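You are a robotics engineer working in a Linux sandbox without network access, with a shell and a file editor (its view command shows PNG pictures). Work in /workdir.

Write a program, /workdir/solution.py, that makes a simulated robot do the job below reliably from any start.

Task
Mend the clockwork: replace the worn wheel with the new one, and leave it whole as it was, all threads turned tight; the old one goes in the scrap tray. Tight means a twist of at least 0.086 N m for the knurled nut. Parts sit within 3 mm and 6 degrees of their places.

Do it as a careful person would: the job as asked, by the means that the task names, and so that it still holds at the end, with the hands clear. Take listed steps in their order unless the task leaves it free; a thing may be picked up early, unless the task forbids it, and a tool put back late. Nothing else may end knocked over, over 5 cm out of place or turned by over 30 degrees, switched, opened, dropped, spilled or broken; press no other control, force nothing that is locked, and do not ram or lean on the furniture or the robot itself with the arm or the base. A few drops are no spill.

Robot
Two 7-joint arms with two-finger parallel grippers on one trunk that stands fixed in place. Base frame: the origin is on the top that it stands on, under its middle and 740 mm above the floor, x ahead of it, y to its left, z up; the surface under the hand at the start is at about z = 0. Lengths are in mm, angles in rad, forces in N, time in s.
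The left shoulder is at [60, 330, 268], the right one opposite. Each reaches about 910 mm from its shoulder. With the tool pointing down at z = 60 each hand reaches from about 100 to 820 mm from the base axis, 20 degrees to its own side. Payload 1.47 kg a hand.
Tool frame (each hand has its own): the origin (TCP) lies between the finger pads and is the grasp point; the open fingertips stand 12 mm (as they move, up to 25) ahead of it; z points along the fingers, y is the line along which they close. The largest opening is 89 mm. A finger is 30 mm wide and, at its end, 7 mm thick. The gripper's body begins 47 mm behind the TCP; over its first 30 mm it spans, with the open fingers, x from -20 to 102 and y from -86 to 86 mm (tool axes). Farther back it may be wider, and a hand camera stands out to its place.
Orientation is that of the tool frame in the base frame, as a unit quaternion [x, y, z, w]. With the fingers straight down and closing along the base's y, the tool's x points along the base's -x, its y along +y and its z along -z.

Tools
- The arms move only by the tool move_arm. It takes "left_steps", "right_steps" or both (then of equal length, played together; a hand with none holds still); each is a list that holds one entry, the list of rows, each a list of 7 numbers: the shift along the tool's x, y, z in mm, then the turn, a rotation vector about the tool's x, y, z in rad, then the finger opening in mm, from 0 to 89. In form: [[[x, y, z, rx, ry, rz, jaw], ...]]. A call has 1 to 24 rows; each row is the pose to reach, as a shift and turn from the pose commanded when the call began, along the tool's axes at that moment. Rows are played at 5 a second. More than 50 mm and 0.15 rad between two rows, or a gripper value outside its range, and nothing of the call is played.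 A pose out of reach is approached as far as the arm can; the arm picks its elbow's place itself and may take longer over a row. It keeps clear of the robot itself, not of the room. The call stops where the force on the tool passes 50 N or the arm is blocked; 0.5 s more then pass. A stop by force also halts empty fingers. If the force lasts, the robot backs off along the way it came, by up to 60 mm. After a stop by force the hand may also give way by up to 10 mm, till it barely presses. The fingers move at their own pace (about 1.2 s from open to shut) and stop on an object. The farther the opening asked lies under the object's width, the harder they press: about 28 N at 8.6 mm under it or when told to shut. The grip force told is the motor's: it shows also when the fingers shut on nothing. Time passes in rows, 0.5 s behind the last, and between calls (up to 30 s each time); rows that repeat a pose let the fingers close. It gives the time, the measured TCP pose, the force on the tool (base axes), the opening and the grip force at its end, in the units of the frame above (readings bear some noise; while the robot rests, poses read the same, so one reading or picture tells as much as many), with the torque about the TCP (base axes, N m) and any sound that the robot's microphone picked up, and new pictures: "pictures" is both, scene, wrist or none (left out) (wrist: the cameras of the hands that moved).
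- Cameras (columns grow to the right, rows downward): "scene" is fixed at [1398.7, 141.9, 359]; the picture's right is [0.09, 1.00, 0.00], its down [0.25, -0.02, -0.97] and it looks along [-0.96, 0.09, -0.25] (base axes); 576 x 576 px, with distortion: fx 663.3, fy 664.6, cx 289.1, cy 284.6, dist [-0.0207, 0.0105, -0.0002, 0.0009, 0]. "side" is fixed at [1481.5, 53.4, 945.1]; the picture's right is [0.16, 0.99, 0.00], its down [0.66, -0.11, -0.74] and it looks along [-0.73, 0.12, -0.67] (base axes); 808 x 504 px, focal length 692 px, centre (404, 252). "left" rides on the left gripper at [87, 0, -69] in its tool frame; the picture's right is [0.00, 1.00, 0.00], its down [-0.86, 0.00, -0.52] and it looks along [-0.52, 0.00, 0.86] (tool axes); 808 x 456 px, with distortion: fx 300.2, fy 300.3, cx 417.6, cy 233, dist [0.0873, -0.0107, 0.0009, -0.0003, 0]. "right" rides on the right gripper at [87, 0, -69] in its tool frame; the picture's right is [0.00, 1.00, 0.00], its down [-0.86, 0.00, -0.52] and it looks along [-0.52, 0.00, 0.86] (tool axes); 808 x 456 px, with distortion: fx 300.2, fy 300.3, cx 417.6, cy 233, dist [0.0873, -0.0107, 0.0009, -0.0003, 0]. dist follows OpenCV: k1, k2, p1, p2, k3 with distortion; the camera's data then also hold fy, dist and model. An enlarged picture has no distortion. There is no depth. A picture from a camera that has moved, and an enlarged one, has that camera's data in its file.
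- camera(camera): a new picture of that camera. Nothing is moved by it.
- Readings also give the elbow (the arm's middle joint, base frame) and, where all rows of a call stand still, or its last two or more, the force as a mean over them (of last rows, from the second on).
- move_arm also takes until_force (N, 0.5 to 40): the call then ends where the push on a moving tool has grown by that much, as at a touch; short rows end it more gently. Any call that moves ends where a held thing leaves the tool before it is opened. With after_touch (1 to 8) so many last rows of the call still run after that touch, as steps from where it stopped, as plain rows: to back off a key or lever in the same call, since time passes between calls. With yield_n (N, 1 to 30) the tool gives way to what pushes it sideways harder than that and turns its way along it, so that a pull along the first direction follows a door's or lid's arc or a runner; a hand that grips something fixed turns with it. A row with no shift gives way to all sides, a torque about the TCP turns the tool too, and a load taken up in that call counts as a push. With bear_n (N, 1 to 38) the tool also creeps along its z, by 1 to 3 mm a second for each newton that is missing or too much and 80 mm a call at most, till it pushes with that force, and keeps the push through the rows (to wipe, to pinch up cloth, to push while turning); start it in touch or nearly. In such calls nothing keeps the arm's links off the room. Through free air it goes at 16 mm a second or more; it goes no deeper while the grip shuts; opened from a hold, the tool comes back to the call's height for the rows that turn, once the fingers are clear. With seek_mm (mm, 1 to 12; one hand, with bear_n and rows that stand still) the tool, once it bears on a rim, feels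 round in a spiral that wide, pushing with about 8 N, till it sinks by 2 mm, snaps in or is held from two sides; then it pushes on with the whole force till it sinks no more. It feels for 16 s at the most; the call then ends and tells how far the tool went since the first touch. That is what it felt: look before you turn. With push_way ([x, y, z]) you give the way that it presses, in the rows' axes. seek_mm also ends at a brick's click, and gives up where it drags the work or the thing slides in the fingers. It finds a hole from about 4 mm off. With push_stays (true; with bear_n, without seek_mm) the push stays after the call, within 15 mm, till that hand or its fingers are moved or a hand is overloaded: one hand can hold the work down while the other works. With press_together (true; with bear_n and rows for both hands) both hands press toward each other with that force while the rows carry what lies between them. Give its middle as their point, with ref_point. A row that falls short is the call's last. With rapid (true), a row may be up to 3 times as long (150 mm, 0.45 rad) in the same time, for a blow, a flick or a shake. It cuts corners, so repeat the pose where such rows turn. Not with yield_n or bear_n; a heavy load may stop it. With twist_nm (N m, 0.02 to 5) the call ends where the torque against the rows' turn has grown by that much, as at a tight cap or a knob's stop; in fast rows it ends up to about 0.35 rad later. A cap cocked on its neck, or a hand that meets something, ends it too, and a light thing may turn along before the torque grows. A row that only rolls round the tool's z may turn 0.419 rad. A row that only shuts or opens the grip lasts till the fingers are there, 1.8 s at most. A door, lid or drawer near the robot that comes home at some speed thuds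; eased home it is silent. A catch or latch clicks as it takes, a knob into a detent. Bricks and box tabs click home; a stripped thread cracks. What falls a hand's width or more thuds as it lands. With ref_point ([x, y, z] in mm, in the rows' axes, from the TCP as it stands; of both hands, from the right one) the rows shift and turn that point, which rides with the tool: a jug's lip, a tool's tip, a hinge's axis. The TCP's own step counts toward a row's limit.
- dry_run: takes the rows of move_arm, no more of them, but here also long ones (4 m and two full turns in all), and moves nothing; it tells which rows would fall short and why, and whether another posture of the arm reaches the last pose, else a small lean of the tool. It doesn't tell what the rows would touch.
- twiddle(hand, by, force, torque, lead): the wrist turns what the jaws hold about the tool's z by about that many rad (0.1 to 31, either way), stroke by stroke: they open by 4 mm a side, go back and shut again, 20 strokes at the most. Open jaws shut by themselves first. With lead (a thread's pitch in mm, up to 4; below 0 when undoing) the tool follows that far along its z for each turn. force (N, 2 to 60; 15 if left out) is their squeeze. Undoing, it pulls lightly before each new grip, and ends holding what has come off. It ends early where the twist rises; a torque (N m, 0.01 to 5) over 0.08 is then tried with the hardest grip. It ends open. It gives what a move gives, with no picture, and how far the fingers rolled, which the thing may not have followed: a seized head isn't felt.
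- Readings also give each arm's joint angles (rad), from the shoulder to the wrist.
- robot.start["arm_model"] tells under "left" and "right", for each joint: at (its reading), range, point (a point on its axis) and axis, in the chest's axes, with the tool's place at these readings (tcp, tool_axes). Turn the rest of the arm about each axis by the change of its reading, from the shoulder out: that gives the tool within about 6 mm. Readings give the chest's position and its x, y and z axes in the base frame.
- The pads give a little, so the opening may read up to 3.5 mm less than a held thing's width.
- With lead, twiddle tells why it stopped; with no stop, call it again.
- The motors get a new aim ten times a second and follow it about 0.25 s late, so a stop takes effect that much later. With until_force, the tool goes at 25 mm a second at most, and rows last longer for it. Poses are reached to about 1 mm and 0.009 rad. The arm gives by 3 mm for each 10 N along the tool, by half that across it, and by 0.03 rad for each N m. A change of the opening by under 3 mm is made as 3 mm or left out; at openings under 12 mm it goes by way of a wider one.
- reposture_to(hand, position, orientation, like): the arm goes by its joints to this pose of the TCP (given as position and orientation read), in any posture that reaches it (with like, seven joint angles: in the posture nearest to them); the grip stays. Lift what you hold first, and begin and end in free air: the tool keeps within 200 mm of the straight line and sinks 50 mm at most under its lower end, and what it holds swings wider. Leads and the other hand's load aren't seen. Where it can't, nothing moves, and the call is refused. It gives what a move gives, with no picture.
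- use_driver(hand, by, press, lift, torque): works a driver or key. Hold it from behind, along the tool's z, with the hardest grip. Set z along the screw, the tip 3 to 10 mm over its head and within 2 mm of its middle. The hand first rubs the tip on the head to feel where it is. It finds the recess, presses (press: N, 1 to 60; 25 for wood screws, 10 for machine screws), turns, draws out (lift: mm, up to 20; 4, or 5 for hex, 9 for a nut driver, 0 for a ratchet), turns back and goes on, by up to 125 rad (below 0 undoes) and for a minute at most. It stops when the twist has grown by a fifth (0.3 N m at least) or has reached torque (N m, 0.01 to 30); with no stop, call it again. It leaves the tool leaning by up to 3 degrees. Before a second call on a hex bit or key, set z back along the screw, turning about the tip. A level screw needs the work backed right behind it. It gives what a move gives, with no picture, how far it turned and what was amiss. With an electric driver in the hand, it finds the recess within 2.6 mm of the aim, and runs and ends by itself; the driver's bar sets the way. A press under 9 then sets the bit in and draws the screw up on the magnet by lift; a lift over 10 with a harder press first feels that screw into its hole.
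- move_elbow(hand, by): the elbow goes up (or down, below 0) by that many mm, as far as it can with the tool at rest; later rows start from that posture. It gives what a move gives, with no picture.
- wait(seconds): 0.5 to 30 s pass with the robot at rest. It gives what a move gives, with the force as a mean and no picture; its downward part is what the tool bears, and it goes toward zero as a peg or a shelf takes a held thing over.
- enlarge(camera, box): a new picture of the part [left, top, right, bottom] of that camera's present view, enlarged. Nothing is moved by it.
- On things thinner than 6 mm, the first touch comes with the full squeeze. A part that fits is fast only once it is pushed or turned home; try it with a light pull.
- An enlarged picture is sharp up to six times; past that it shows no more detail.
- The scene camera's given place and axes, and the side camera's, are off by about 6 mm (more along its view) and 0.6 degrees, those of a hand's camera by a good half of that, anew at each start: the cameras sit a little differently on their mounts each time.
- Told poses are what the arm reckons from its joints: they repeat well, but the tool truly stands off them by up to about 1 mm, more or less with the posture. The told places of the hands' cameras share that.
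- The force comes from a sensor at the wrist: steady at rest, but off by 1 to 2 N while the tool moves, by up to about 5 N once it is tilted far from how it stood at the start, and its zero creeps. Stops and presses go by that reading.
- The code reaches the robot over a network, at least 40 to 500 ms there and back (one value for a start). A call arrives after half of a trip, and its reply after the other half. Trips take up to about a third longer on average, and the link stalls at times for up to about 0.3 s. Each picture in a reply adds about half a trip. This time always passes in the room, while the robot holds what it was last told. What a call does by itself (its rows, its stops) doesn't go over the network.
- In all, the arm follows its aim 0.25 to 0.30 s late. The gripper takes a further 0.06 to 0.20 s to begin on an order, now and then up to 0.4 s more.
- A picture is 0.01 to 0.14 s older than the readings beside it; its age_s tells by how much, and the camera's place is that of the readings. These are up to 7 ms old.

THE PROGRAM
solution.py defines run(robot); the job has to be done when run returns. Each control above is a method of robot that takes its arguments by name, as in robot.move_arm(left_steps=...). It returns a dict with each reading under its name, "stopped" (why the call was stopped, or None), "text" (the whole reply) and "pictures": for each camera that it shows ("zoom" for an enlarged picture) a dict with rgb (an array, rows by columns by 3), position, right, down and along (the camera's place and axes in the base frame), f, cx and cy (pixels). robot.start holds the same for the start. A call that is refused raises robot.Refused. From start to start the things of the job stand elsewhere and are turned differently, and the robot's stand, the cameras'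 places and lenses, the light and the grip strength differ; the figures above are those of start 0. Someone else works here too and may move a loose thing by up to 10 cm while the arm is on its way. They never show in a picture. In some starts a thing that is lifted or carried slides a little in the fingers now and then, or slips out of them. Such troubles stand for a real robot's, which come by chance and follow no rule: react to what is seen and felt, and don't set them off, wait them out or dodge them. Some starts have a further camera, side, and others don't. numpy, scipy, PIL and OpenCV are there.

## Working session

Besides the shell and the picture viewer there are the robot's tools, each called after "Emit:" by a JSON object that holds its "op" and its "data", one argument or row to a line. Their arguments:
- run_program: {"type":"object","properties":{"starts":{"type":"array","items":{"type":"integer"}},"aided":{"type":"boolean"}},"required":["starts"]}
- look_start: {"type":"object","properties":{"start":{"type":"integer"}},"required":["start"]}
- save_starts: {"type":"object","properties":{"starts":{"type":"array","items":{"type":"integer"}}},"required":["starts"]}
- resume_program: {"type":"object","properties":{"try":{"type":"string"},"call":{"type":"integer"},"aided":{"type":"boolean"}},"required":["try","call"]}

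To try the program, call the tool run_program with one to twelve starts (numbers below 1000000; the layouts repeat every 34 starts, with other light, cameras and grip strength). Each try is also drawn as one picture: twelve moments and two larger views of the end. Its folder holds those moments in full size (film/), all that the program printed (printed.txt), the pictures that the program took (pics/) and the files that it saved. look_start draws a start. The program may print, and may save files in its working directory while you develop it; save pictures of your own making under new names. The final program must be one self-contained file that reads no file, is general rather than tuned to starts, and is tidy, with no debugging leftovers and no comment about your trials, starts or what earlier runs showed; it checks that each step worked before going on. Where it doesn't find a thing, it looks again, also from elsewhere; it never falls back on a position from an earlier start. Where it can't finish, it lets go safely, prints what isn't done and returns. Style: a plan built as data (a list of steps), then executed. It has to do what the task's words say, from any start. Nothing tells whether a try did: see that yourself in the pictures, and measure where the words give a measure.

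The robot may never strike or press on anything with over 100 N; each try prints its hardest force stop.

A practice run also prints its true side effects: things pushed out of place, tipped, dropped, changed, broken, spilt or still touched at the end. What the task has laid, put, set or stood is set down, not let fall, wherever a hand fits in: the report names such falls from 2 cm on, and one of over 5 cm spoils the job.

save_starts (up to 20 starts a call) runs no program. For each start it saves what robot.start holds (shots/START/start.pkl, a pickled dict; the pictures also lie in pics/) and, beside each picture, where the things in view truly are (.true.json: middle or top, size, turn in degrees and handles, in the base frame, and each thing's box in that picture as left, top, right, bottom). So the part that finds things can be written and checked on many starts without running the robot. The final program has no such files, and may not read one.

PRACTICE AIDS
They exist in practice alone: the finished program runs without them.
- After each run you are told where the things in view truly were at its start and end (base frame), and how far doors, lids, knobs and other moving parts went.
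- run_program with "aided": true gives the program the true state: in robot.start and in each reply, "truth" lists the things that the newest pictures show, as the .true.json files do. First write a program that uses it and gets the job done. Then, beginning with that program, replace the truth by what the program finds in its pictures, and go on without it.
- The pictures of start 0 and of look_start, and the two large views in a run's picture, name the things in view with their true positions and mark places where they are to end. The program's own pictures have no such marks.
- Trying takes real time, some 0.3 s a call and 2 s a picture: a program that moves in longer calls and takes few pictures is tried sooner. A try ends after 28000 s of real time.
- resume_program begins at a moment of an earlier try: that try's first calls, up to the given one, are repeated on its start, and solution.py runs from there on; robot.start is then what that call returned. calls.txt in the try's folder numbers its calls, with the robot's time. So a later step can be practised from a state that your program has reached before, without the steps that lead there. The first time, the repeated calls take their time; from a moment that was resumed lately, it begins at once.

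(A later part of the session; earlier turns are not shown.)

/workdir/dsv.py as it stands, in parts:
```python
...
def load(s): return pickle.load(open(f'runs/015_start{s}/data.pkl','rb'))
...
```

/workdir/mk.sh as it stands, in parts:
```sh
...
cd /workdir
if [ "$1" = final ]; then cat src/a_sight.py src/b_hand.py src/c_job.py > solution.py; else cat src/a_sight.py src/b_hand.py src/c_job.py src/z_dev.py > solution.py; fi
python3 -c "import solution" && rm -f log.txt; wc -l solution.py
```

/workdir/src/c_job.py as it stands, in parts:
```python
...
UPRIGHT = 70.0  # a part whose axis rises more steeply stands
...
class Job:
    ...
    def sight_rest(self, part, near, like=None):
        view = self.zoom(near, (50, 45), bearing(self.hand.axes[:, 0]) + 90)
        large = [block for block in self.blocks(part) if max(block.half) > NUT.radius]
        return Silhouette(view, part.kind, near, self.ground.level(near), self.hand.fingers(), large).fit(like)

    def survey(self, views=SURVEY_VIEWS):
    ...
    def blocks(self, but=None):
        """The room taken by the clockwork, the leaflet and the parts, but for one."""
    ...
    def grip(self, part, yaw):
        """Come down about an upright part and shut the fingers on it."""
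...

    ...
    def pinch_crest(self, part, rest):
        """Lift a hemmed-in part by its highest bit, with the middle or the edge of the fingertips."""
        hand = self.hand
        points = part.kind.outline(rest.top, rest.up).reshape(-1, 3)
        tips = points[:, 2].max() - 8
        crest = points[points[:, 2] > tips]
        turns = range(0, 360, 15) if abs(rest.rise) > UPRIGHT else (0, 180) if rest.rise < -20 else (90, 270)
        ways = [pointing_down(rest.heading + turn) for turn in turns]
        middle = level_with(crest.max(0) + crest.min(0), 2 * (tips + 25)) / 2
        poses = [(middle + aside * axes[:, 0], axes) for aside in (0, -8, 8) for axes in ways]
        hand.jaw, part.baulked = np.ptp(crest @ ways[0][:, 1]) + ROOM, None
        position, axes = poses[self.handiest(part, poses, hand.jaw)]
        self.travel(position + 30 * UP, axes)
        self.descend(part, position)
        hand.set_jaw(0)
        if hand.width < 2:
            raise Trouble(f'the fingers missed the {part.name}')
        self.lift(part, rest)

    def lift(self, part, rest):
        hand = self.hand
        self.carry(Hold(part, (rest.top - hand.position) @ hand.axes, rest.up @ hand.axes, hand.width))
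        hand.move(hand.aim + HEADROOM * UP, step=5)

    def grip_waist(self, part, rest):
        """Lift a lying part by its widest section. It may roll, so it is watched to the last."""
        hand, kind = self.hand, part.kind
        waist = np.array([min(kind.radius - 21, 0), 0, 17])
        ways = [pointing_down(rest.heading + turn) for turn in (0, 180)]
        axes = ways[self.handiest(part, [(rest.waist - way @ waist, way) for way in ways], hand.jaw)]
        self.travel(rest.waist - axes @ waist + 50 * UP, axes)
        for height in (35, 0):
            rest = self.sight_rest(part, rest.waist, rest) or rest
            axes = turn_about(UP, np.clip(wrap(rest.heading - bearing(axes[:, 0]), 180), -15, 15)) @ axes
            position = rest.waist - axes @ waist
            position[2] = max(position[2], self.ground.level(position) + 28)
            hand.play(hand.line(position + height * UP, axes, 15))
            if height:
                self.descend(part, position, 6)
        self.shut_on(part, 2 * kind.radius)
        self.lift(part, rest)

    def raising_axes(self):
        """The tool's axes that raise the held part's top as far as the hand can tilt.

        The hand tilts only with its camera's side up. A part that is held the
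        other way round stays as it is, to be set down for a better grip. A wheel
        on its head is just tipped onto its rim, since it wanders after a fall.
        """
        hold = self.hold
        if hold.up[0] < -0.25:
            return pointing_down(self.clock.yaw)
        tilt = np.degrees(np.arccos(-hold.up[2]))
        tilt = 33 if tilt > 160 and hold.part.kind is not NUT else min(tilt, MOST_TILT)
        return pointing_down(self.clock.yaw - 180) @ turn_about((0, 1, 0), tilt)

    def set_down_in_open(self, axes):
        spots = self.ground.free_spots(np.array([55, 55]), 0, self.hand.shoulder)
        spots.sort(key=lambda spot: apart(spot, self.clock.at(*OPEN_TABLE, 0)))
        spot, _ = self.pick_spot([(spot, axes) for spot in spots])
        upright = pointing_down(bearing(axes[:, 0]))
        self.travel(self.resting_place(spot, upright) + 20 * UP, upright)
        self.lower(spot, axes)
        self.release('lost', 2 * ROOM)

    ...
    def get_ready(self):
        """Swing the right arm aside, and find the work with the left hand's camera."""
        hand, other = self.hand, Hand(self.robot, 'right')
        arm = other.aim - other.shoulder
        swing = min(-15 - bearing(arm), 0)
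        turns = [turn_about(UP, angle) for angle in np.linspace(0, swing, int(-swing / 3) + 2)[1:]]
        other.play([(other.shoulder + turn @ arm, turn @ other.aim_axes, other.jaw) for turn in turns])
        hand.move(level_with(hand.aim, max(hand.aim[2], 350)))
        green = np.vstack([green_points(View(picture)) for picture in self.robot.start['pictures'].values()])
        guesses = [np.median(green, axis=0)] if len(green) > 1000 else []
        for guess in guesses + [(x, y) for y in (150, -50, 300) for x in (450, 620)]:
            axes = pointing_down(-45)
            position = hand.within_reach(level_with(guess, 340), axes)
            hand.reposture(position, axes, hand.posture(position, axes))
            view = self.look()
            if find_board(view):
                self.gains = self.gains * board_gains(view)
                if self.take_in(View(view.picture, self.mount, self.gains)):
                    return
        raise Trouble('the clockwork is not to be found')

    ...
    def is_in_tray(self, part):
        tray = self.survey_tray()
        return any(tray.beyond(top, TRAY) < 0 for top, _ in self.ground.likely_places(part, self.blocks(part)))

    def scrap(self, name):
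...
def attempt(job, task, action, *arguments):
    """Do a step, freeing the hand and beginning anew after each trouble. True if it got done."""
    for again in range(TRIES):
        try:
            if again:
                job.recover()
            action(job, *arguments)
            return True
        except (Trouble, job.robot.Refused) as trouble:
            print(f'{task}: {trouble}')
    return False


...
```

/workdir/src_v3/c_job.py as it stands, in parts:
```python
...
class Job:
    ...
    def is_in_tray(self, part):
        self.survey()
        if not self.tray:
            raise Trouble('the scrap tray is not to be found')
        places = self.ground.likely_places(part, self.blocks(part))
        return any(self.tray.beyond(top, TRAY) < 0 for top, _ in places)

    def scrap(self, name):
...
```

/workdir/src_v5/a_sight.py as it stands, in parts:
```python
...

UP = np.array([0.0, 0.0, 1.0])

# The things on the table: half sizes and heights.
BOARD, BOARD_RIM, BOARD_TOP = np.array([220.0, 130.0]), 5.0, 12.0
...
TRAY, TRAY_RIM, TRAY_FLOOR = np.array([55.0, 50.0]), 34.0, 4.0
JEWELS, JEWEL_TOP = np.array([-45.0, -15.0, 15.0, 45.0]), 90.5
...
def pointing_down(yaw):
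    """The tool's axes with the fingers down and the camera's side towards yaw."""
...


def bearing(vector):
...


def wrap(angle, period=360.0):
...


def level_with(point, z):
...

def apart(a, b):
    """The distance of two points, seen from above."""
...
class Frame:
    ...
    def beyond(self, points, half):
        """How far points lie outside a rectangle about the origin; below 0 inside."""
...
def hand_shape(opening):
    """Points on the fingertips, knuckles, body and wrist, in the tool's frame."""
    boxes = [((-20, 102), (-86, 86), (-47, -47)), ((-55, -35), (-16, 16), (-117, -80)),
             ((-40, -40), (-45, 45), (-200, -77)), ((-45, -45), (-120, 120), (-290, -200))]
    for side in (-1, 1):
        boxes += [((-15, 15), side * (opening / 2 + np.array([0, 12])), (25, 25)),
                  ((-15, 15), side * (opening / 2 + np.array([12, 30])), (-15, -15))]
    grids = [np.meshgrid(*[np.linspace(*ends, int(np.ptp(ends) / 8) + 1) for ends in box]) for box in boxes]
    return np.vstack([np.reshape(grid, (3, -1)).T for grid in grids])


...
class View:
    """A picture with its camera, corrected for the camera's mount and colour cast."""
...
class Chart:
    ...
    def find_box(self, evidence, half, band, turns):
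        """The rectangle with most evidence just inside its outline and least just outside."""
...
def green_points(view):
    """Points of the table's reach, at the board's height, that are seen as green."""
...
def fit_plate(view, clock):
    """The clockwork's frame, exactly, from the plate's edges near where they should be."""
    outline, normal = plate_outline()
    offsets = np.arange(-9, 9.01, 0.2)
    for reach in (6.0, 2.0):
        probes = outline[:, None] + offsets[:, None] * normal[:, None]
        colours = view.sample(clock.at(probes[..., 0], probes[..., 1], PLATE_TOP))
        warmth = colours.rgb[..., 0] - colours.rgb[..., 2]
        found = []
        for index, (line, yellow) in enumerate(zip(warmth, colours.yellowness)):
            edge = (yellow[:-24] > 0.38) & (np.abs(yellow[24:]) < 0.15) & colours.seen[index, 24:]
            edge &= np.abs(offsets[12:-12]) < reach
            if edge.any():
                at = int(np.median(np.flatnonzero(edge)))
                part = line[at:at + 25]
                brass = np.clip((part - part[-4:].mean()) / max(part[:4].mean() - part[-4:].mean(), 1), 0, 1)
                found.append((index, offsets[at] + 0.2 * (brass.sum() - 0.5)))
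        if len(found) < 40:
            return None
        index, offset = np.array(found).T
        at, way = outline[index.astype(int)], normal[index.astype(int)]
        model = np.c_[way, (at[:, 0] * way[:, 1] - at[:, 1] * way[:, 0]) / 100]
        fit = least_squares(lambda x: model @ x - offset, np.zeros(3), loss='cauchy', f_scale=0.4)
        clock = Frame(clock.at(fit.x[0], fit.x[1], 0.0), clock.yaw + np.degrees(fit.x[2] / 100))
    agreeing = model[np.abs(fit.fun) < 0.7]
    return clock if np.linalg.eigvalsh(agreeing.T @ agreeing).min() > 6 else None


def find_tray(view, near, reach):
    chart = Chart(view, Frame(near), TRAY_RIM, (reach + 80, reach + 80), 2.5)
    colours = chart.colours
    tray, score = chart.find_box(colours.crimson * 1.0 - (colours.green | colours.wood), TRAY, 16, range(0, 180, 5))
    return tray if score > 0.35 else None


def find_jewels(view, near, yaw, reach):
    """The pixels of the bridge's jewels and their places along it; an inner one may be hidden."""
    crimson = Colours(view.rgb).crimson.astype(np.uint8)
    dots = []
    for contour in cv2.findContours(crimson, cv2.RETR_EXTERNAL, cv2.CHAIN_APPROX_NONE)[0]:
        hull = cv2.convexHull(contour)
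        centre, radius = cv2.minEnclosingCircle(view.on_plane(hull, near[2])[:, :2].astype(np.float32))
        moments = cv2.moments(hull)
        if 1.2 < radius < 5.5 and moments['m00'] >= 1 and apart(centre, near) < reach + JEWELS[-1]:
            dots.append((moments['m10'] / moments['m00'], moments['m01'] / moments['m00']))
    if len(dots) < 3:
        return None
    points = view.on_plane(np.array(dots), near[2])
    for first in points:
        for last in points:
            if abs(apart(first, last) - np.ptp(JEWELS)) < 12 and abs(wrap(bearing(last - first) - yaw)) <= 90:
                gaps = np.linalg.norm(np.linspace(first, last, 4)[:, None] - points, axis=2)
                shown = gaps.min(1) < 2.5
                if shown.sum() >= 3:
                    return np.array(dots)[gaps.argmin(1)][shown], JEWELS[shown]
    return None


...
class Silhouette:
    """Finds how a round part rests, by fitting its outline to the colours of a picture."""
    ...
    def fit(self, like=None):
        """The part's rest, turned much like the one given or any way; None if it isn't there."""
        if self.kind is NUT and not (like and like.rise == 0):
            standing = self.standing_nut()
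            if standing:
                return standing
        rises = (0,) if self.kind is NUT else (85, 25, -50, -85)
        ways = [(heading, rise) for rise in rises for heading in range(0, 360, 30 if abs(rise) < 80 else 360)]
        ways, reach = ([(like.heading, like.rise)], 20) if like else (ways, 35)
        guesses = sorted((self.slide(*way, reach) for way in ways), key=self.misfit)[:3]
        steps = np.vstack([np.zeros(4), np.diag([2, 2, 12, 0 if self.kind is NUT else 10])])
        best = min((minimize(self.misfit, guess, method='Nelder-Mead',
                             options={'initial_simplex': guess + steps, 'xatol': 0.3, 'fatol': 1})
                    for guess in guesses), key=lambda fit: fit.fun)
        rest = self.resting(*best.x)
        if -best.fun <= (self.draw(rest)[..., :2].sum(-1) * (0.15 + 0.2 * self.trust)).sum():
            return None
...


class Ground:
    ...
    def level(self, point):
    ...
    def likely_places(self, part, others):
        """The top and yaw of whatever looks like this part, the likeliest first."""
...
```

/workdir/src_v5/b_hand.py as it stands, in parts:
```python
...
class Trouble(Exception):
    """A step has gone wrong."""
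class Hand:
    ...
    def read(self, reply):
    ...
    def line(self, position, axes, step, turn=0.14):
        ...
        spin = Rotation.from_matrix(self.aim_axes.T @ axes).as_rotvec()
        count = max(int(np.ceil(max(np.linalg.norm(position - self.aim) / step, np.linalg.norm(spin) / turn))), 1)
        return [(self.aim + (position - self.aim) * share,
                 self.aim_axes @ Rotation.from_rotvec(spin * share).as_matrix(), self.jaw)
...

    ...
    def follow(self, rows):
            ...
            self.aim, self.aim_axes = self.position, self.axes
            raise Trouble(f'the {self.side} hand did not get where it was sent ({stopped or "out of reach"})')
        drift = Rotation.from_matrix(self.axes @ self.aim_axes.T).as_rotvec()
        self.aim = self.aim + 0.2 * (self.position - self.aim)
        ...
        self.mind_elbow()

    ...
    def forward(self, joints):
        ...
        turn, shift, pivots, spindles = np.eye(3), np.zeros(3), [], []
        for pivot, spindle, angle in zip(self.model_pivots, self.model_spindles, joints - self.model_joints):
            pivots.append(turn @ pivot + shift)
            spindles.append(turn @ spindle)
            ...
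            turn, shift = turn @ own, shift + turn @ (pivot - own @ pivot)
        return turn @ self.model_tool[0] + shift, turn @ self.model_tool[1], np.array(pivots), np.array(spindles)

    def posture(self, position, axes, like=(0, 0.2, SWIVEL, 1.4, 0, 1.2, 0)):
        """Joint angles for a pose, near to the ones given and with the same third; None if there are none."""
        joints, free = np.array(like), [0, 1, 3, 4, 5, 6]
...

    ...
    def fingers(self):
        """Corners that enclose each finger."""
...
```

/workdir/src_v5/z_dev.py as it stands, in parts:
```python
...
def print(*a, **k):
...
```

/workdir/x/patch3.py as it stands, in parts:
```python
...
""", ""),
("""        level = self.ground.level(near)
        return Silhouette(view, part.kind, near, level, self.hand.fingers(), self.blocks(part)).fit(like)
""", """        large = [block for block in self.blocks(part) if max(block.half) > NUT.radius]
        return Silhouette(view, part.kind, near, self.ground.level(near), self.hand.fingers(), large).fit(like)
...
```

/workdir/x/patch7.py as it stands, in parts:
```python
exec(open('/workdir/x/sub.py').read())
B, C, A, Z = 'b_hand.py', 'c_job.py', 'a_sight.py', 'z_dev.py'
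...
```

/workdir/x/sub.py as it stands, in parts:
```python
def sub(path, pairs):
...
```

```bash
cd /workdir && cat x/sub.py && cat > x/tidy1.py <<'EOF'
exec(open('/workdir/x/sub.py').read())
sub('a_sight.py', [
("""                brass = np.clip((part - part[-4:].mean()) / max(part[:4].mean() - part[-4:].mean(), 1), 0, 1)
""", """                inside, outside = part[:4].mean(), part[-4:].mean()
                brass = np.clip((part - outside) / max(inside - outside, 1), 0, 1)
"""),
("""    colours = chart.colours
    tray, score = chart.find_box(colours.crimson * 1.0 - (colours.green | colours.wood), TRAY, 16, range(0, 180, 5))
""", """    evidence = chart.colours.crimson * 1.0 - (chart.colours.green | chart.colours.wood)
    tray, score = chart.find_box(evidence, TRAY, 16, range(0, 180, 5))
"""),
("""            if abs(apart(first, last) - np.ptp(JEWELS)) < 12 and abs(wrap(bearing(last - first) - yaw)) <= 90:
""", """            forward = abs(wrap(bearing(last - first) - yaw)) <= 90
            if forward and abs(apart(first, last) - np.ptp(JEWELS)) < 12:
"""),
("""        ways = [(heading, rise) for rise in rises for heading in range(0, 360, 30 if abs(rise) < 80 else 360)]
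""", """        ways = [(heading, rise) for rise in rises
                for heading in (range(0, 360, 30) if abs(rise) < 80 else [0])]
"""),
("""UP = np.array([0.0, 0.0, 1.0])
""", """UP = np.array([0.0, 0.0, 1.0])
FINGERTIP = 25.0  # how far the fingers reach beyond the TCP
"""),
("""side * (opening / 2 + np.array([0, 12])), (25, 25)),""", """side * (opening / 2 + np.array([0, 12])), (FINGERTIP, FINGERTIP)),"""),
])
sub('b_hand.py', [
("""        count = max(int(np.ceil(max(np.linalg.norm(position - self.aim) / step, np.linalg.norm(spin) / turn))), 1)
""", """        count = int(np.ceil(max(np.linalg.norm(position - self.aim) / step, np.linalg.norm(spin) / turn, 1)))
"""),
("""            raise Trouble(f'the {self.side} hand did not get where it was sent ({stopped or "out of reach"})')
""", """            raise Trouble(f'the {self.side} hand fell short of its goal ({stopped or "out of reach"})')
"""),
("""        for pivot, spindle, angle in zip(self.model_pivots, self.model_spindles, joints - self.model_joints):
""", """        changes = joints - self.model_joints
        for pivot, spindle, angle in zip(self.model_pivots, self.model_spindles, changes):
"""),
("""        return turn @ self.model_tool[0] + shift, turn @ self.model_tool[1], np.array(pivots), np.array(spindles)
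""", """        tcp, tool = self.model_tool
        return turn @ tcp + shift, turn @ tool, np.array(pivots), np.array(spindles)
"""),
('''"""Joint angles for a pose, near to the ones given and with the same third; None if there are none."""''',
 '''"""Joint angles for a pose, near to the ones given and with the same third; or None."""'''),
("""        count = int(np.ceil(max(np.linalg.norm(position - self.aim) / step, np.linalg.norm(spin) / turn, 1)))
""", """        length = np.linalg.norm(position - self.aim)
        count = int(np.ceil(max(length / step, np.linalg.norm(spin) / turn, 1)))
"""),
])
sub('c_job.py', [
("""        return Silhouette(view, part.kind, near, self.ground.level(near), self.hand.fingers(), large).fit(like)
""", """        level = self.ground.level(near)
        return Silhouette(view, part.kind, near, level, self.hand.fingers(), large).fit(like)
"""),
("""        green = np.vstack([green_points(View(picture)) for picture in self.robot.start['pictures'].values()])
""", """        pictures = self.robot.start['pictures'].values()
        green = np.vstack([green_points(View(picture)) for picture in pictures])
"""),
("""        return any(tray.beyond(top, TRAY) < 0 for top, _ in self.ground.likely_places(part, self.blocks(part)))
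""", """        places = self.ground.likely_places(part, self.blocks(part))
        return any(tray.beyond(top, TRAY) < 0 for top, _ in places)
"""),
("""        tips = points[:, 2].max() - 8
        crest = points[points[:, 2] > tips]
        turns = range(0, 360, 15) if abs(rest.rise) > UPRIGHT else (0, 180) if rest.rise < -20 else (90, 270)
        ways = [pointing_down(rest.heading + turn) for turn in turns]
        middle = level_with(crest.max(0) + crest.min(0), 2 * (tips + 25)) / 2
""", """        tips = points[:, 2].max() - 8
        crest = points[points[:, 2] > tips]
        if abs(rest.rise) > UPRIGHT:
            turns = range(0, 360, 15)
        elif rest.rise < -20:  # its pinion sticks up
            turns = (0, 180)
        else:  # its rim sticks up, to be taken by the faces
            turns = (90, 270)
        ways = [pointing_down(rest.heading + turn) for turn in turns]
        middle = level_with((crest.max(0) + crest.min(0)) / 2, tips + FINGERTIP)
"""),
("""    def lift(self, part, rest):
        hand = self.hand
""", '''    def lift(self, part, rest):
        """Raise a part that was gripped as it lay."""
        hand = self.hand
'''),
("""self.ground.level(position) + 28)""", """self.ground.level(position) + FINGERTIP + 3)"""),
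("""        other way round stays as it is, to be set down for a better grip. A wheel
        on its head is just tipped onto its rim, since it wanders after a fall.
""", """        other way round stays as it is, to be set down for a better grip. A wheel
        on its head is tipped just so far that it comes to lean on its rim.
"""),
("""    def set_down_in_open(self, axes):
""", '''    def set_down_in_open(self, axes):
        """Set the held part down where there is room all round, with the tool turned this way."""
'''),
("""        except (Trouble, job.robot.Refused) as trouble:
""", """        except (Trouble, job.robot.Refused, ValueError, cv2.error) as trouble:
"""),
])
EOF
python3 x/tidy1.py && ./mk.sh final && awk 'length > 108 {print FILENAME": "FNR": "length}' solution.py; grep -n -i -E "start|trial|earlier|debug|_log|open\(" solution.py
```

```text
def sub(path, pairs):
    s = open('/workdir/src/' + path).read()
    for a, b in pairs:
        assert s.count(a) == 1, (path, s.count(a), a)
        s = s.replace(a, b)
    open('/workdir/src/' + path, 'w').write(s)
def method(path, name, new):
    """replace one method (4-space indent) by new text"""
    import re
    s = open('/workdir/src/' + path).read()
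    m = re.search(r'^    def %s\(.*?(?=^    def |^    # [A-Z]|^\S|^    @)' % name, s, re.S | re.M)
    assert m, name
    tail = '\n\n' if s[m.end()] != ' ' else '\n'
    s = s[:m.start()] + (new.strip('\n') + '\n' + tail if new else '') + s[m.end():]
    open('/workdir/src/' + path, 'w').write(s)
1507 solution.py
170:        start, corner = self.frame.of(eye), np.r_[self.half, self.top] + 3
171:        rays = self.frame.of(points) - start + 1e-9
172:        near, far = np.sort([(corner * side - start) / rays for side in ((-1, -1, 0), 1)], axis=0)
630:        self.read(robot.start)
632:        model, chest = robot.start['arm_model'][side], np.array(robot.start['chest axes'])
634:        self.model_pivots = robot.start['chest position'] + np.array(model['point']) @ chest
636:        self.model_tool = (robot.start['chest position'] + np.array(model['tcp']) @ chest,
817:        self.first_view = View(robot.start['pictures']['left']), self.hand.position, self.hand.axes
994:        start, goal = level_with(self.hand.aim, 0), level_with(goal, 0)
996:        lane = [clock.at(np.clip(clock.of(end)[0], -side, side), -front, 0) for end in (start, goal)]
1002:        return min((np.array([start, *via, goal]) for via in ([], lane[:1], lane[1:], lane)), key=cost)
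1206:                self.set_down_in_open(pointing_down(self.clock.yaw - 90))
1211:                self.set_down_in_open(self.raising_axes())
1276:    def set_down_in_open(self, axes):
1347:        pictures = self.robot.start['pictures'].values()
```

```bash
cd /workdir && ls; ls shots | tr '\n' ' '; echo; find . -maxdepth 3 \( -name "*start12" -o -name "*start46" -o -name "*start216" -o -name "start12" -o -name "start46" \) | head; ls -R shots/12 shots/46 2>&1 | head -40
```

```text
dsv.py
ex1.py
ex2.py
ex3.py
head.py
l1.sh
lg.sh
lib.py
mk.sh
mont.py
pics
pr.sh
runs
shots
solution.py
src
src_v1
src_v2
src_v3
src_v4
src_v5
start0
summ.py
t.py
t1.py
t2.py
t3.py
t4.py
t5.py
t6.py
t7.py
t8.py
tb.sh
v
vis0.py
x
0 1 10 11 13 14 15 16 17 18 19 2 20 21 22 23 24 25 26 27 28 29 3 30 31 32 33 4 46 5 6 7 8 9 
./runs/015_start46
ls: cannot access 'shots/12': No such file or directory
shots/46:
pics
start.pkl

shots/46/pics:
000_left.json
000_left.png
000_left.true.json
000_right.json
000_right.png
000_right.true.json
000_scene.json
000_scene.png
000_scene.true.json
000_side.json
000_side.png
000_side.true.json
```

Emit:
{"op": "look_start", "data": {
  "start": 352
}}

```text
clock: 0.0
left_position: [360.4, 388.7, 359.0]
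left_orientation: [0.0, 1.0, 0.0, 0.0]
left_contact_force: [0.0, -0.1, -0.1]
left_wrist_torque: [0.02, 0.0, 0.0]
left_width: 88.8
left_finger_force: 0.0
left_joint angles: [-0.911, -0.679, 0.475, 2.175, 0.291, 1.588, 2.616]
left_elbow: [-11.9, 199.0, 525.0]
right_position: [665.3, -330.1, 216.4]
right_orientation: [0.0, 1.0, 0.0, 0.001]
right_contact_force: [0.1, -0.1, -0.1]
right_wrist_torque: [0.01, 0.02, 0.0]
right_width: 88.8
right_finger_force: 0.0
right_joint angles: [-0.696, 0.709, 1.025, 1.408, -0.606, 1.358, -2.798]
right_elbow: [251.0, -430.9, 472.8]
chest position: [-0.0, -0.0, 268.0]
chest axes: [[1.0, 0.0, 0.0], [0.0, 1.0, 0.0], [0.0, 0.0, 1.0]]
pictures: runs/045_start352/pics/000_scene.png, runs/045_start352/pics/000_right.png, runs/045_start352/pics/000_left.png, runs/045_start352/pics/000_side.png
```

```bash
cd /workdir && ls runs | tr '\n' ' '; echo; ls runs/015_start46; cat runs/015_start46/printed.txt | tail -20; python3 - <<'EOF'
import json,glob
for s in (46,0,11,13):
    d=json.load(open(f'shots/{s}/pics/000_side.true.json'))
    print(s, json.dumps(d)[:900])
EOF
```

```text
003_start4 004_start4 005_start4 006_start4 007_start4 008_start4 009_start4 010_start4 011_start4 012_start4 013_start4 014_start4 015_start0 015_start1 015_start13 015_start14 015_start19 015_start2 015_start22 015_start25 015_start32 015_start46 015_start5 015_start7 016_start1 017_start1 018_start100 018_start102 018_start109 018_start115 019_start115 020_start200 020_start201 020_start202 020_start203 020_start204 020_start205 020_start206 020_start207 021_start200 022_start205 023_start207 024_start205 025_start207 026_start207 027_start207 028_start207 029_start208 029_start209 029_start210 029_start211 029_start212 029_start213 029_start214 029_start215 029_start217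 029_start218 029_start219 029_start220 030_start221 030_start222 030_start223 030_start224 030_start225 030_start226 030_start227 030_start228 030_start229 030_start230 030_start231 030_start232 031_start10 031_start2 031_start22 031_start23 032_start238 032_start240 032_start244 032_start260 032_start261 032_start264 033_start238 034_start238 035_start238 036_start238 037_start272 037_start273 037_start275 037_start277 037_start278 037_start280 037_start282 037_start283 037_start290 037_start294 037_start295 037_start302 038_start282 039_start278 040_start278 041_start278 042_start282 043_start282 044_start319 044_start320 044_start321 044_start322 044_start323 044_start325 044_start326 044_start327 044_start330 044_start331 044_start332 044_start333 045_start352 
calls.txt
data.pkl
film
film.png
pics
printed.txt
solution.py
right t 1.6 p [ 420.6 -426.5  272.4] err [-0.4  0.2  0.1] w 89.0 gf 0.0 F [-0.3 -0.1  0. ] T [ 0.02 -0.04  0.01] q [ 0.85 -0.62 -0.89  2.24 -0.48  1.35 -2.71] stop None
 t 6.9 p [662.  144.9 339.7] err [0. 0. 0.] w 89.0 gf 0.0 F [ 0.1 -0.1  0. ] T [ 0.01  0.02 -0.01] q [ 0.29  0.69  0.01  0.73 -0.01  1.72 -0.48] stop None
cal t 8.6 p [590.8 201.7 249.3] err [-0.1  0.1 -0.7] w 89.0 gf 0.2 F [ 0.1  0.  -0.1] T [0.   0.02 0.01] q [ 0.23  0.24  0.01  1.68  0.    1.22 -0.55] stop None
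cal t 11.9 p [648.  258.  250.1] err [ 0.6 -0.1  0.1] w 89.0 gf 0.0 F [ 0.   0.  -0.1] T [0.   0.01 0.  ] q [ 0.28  0.42 -0.2   1.44  0.09  1.29  0.85] stop None
cal t 13.4 p [608.5 246.8 159.6] err [ 0.7 -0.  -0.4] w 89.0 gf 0.1 F [0.  0.  0.1] T [ 0.   -0.01 -0.01] q [ 0.32  0.35 -0.19  1.8   0.08  1.    0.88] stop None
cal t 16.8 p [608.4 246.9 159.6] err [ 0.6  0.1 -0.4] w 89.0 gf 0.1 F [0.  0.1 0.1] T [-0.02  0.01  0.  ] q [ 0.12  0.34  0.03  1.8  -0.01  1.   -0.63] stop None
cal t 20.2 p [608.5 246.9 159.6] err [ 0.7  0.1 -0.4] w 89.0 gf 0.1 F [0.  0.  0.1] T [ 0.   -0.01  0.  ] q [-0.08  0.35  0.26  1.8  -0.1   1.   -2.14] stop None
cal t 21.6 p [607.6 246.6 249.7] err [-0.2 -0.2 -0.3] w 89.0 gf 0.1 F [0.  0.  0.1] T [0.   0.01 0.  ] q [-0.08  0.28  0.27  1.64 -0.07  1.23 -2.16] stop None
shut t 37.0 p [661.  145.2 340.1] err [-0.6  0.2  0.1] w 0.0 gf 22.9 F [0.  0.  0.1] T [0. 0. 0.] q [ 0.16  0.68  0.29  0.78 -0.18  1.7  -0.42] stop None
46 {"time_s": 0.0, "things": [{"name": "barrel wheel", "centre": [573.0, 212.0, 50.0], "size": [57.0, 57.0, 27.0], "yaw": 45.0, "tilt": 0, "foot_top_z": [36.0, 63.0], "box": [424, 266, 454, 298]}, {"name": "six spoke wheel", "centre": [598.0, 238.0, 53.0], "size": [51.0, 51.0, 34.0], "yaw": 45.0, "tilt": 0, "foot_top_z": [36.0, 70.0], "box": [438, 280, 465, 308]}, {"name": "escape wheel", "centre": [643.0, 282.0, 60.0], "size": [37.0, 37.0, 48.0], "yaw": 45.0, "tilt": 0, "foot_top_z": [36.0, 84.0], "box": [467, 309, 487, 337]}, {"name": "new wheel", "centre": [552.0, 74.0, 33.0], "size": [45.0, 45.0, 41.0], "yaw": 24.0, "tilt": 0, "foot_top_z": [12.0, 53.0], "box": [348, 244, 378, 271]}, {"name": "movement bridge", "centre": [605.0, 244.0, 85.0], "size": [208.0, 20.0, 11.0], "yaw": 45.0, "tilt": 0, "foot_top_z": [79.0, 90.0], "box":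 [420, 238, 509, 340]}, {"name": "knurled nut", "centre": [
0 {"time_s": 0.0, "things": [{"name": "barrel wheel", "centre": [573.0, 212.0, 50.0], "size": [57.0, 57.0, 27.0], "yaw": 45.0, "tilt": 0, "foot_top_z": [36.0, 63.0], "box": [391, 263, 420, 289]}, {"name": "six spoke wheel", "centre": [598.0, 238.0, 53.0], "size": [51.0, 51.0, 34.0], "yaw": 45.0, "tilt": 0, "foot_top_z": [36.0, 70.0], "box": [408, 270, 435, 291]}, {"name": "escape wheel", "centre": [643.0, 282.0, 60.0], "size": [37.0, 37.0, 48.0], "yaw": 45.0, "tilt": 0, "foot_top_z": [36.0, 84.0], "box": [441, 284, 462, 306]}, {"name": "new wheel", "centre": [518.0, -35.0, 21.0], "size": [45.0, 45.0, 41.0], "yaw": -85.0, "tilt": 0, "foot_top_z": [0.0, 41.0], "box": [261, 268, 286, 291]}, {"name": "movement bridge", "centre": [605.0, 244.0, 85.0], "size": [208.0, 20.0, 11.0], "yaw": 45.0, "tilt": 0, "foot_top_z": [79.0, 90.0], "box": [378, 248, 480, 298]}, {"name": "knurled nut", "centre": 
11 {"time_s": 0.0, "things": [{"name": "barrel wheel", "centre": [573.0, 212.0, 50.0], "size": [57.0, 57.0, 27.0], "yaw": 45.0, "tilt": 0, "foot_top_z": [36.0, 63.0], "box": [293, 317, 341, 354]}, {"name": "six spoke wheel", "centre": [598.0, 238.0, 53.0], "size": [51.0, 51.0, 34.0], "yaw": 45.0, "tilt": 0, "foot_top_z": [36.0, 70.0], "box": [304, 301, 346, 326]}, {"name": "escape wheel", "centre": [643.0, 282.0, 60.0], "size": [37.0, 37.0, 48.0], "yaw": 45.0, "tilt": 0, "foot_top_z": [36.0, 84.0], "box": [324, 267, 354, 297]}, {"name": "new wheel", "centre": [597.0, 69.0, 33.0], "size": [45.0, 45.0, 41.0], "yaw": 1.0, "tilt": 0, "foot_top_z": [12.0, 53.0], "box": [373, 385, 416, 425]}, {"name": "movement bridge", "centre": [605.0, 244.0, 85.0], "size": [208.0, 20.0, 11.0], "yaw": 45.0, "tilt": 0, "foot_top_z": [79.0, 90.0], "box":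 [289, 246, 355, 344]}, {"name": "knurled nut", "centre": [5
13 {"time_s": 0.0, "things": [{"name": "barrel wheel", "centre": [537.0, 247.0, 50.0], "size": [57.0, 57.0, 27.0], "yaw": 45.0, "tilt": 0, "foot_top_z": [36.0, 63.0], "box": [438, 252, 469, 276]}, {"name": "six spoke wheel", "centre": [563.0, 273.0, 53.0], "size": [51.0, 51.0, 34.0], "yaw": 45.0, "tilt": 0, "foot_top_z": [36.0, 70.0], "box": [443, 265, 471, 286]}, {"name": "escape wheel", "centre": [607.0, 317.0, 60.0], "size": [37.0, 37.0, 48.0], "yaw": 45.0, "tilt": 0, "foot_top_z": [36.0, 84.0], "box": [452, 287, 474, 310]}, {"name": "new wheel", "centre": [436.0, 180.0, 33.0], "size": [45.0, 45.0, 41.0], "yaw": 90.0, "tilt": 0, "foot_top_z": [12.0, 53.0], "box": [444, 216, 467, 235]}, {"name": "movement bridge", "centre": [569.0, 279.0, 85.0], "size": [208.0, 20.0, 11.0], "yaw": 45.0, "tilt": 0, "foot_top_z": [79.0, 90.0], "box": [445, 232, 474, 312]}, {"name": "knurled nut", "centre": 
```

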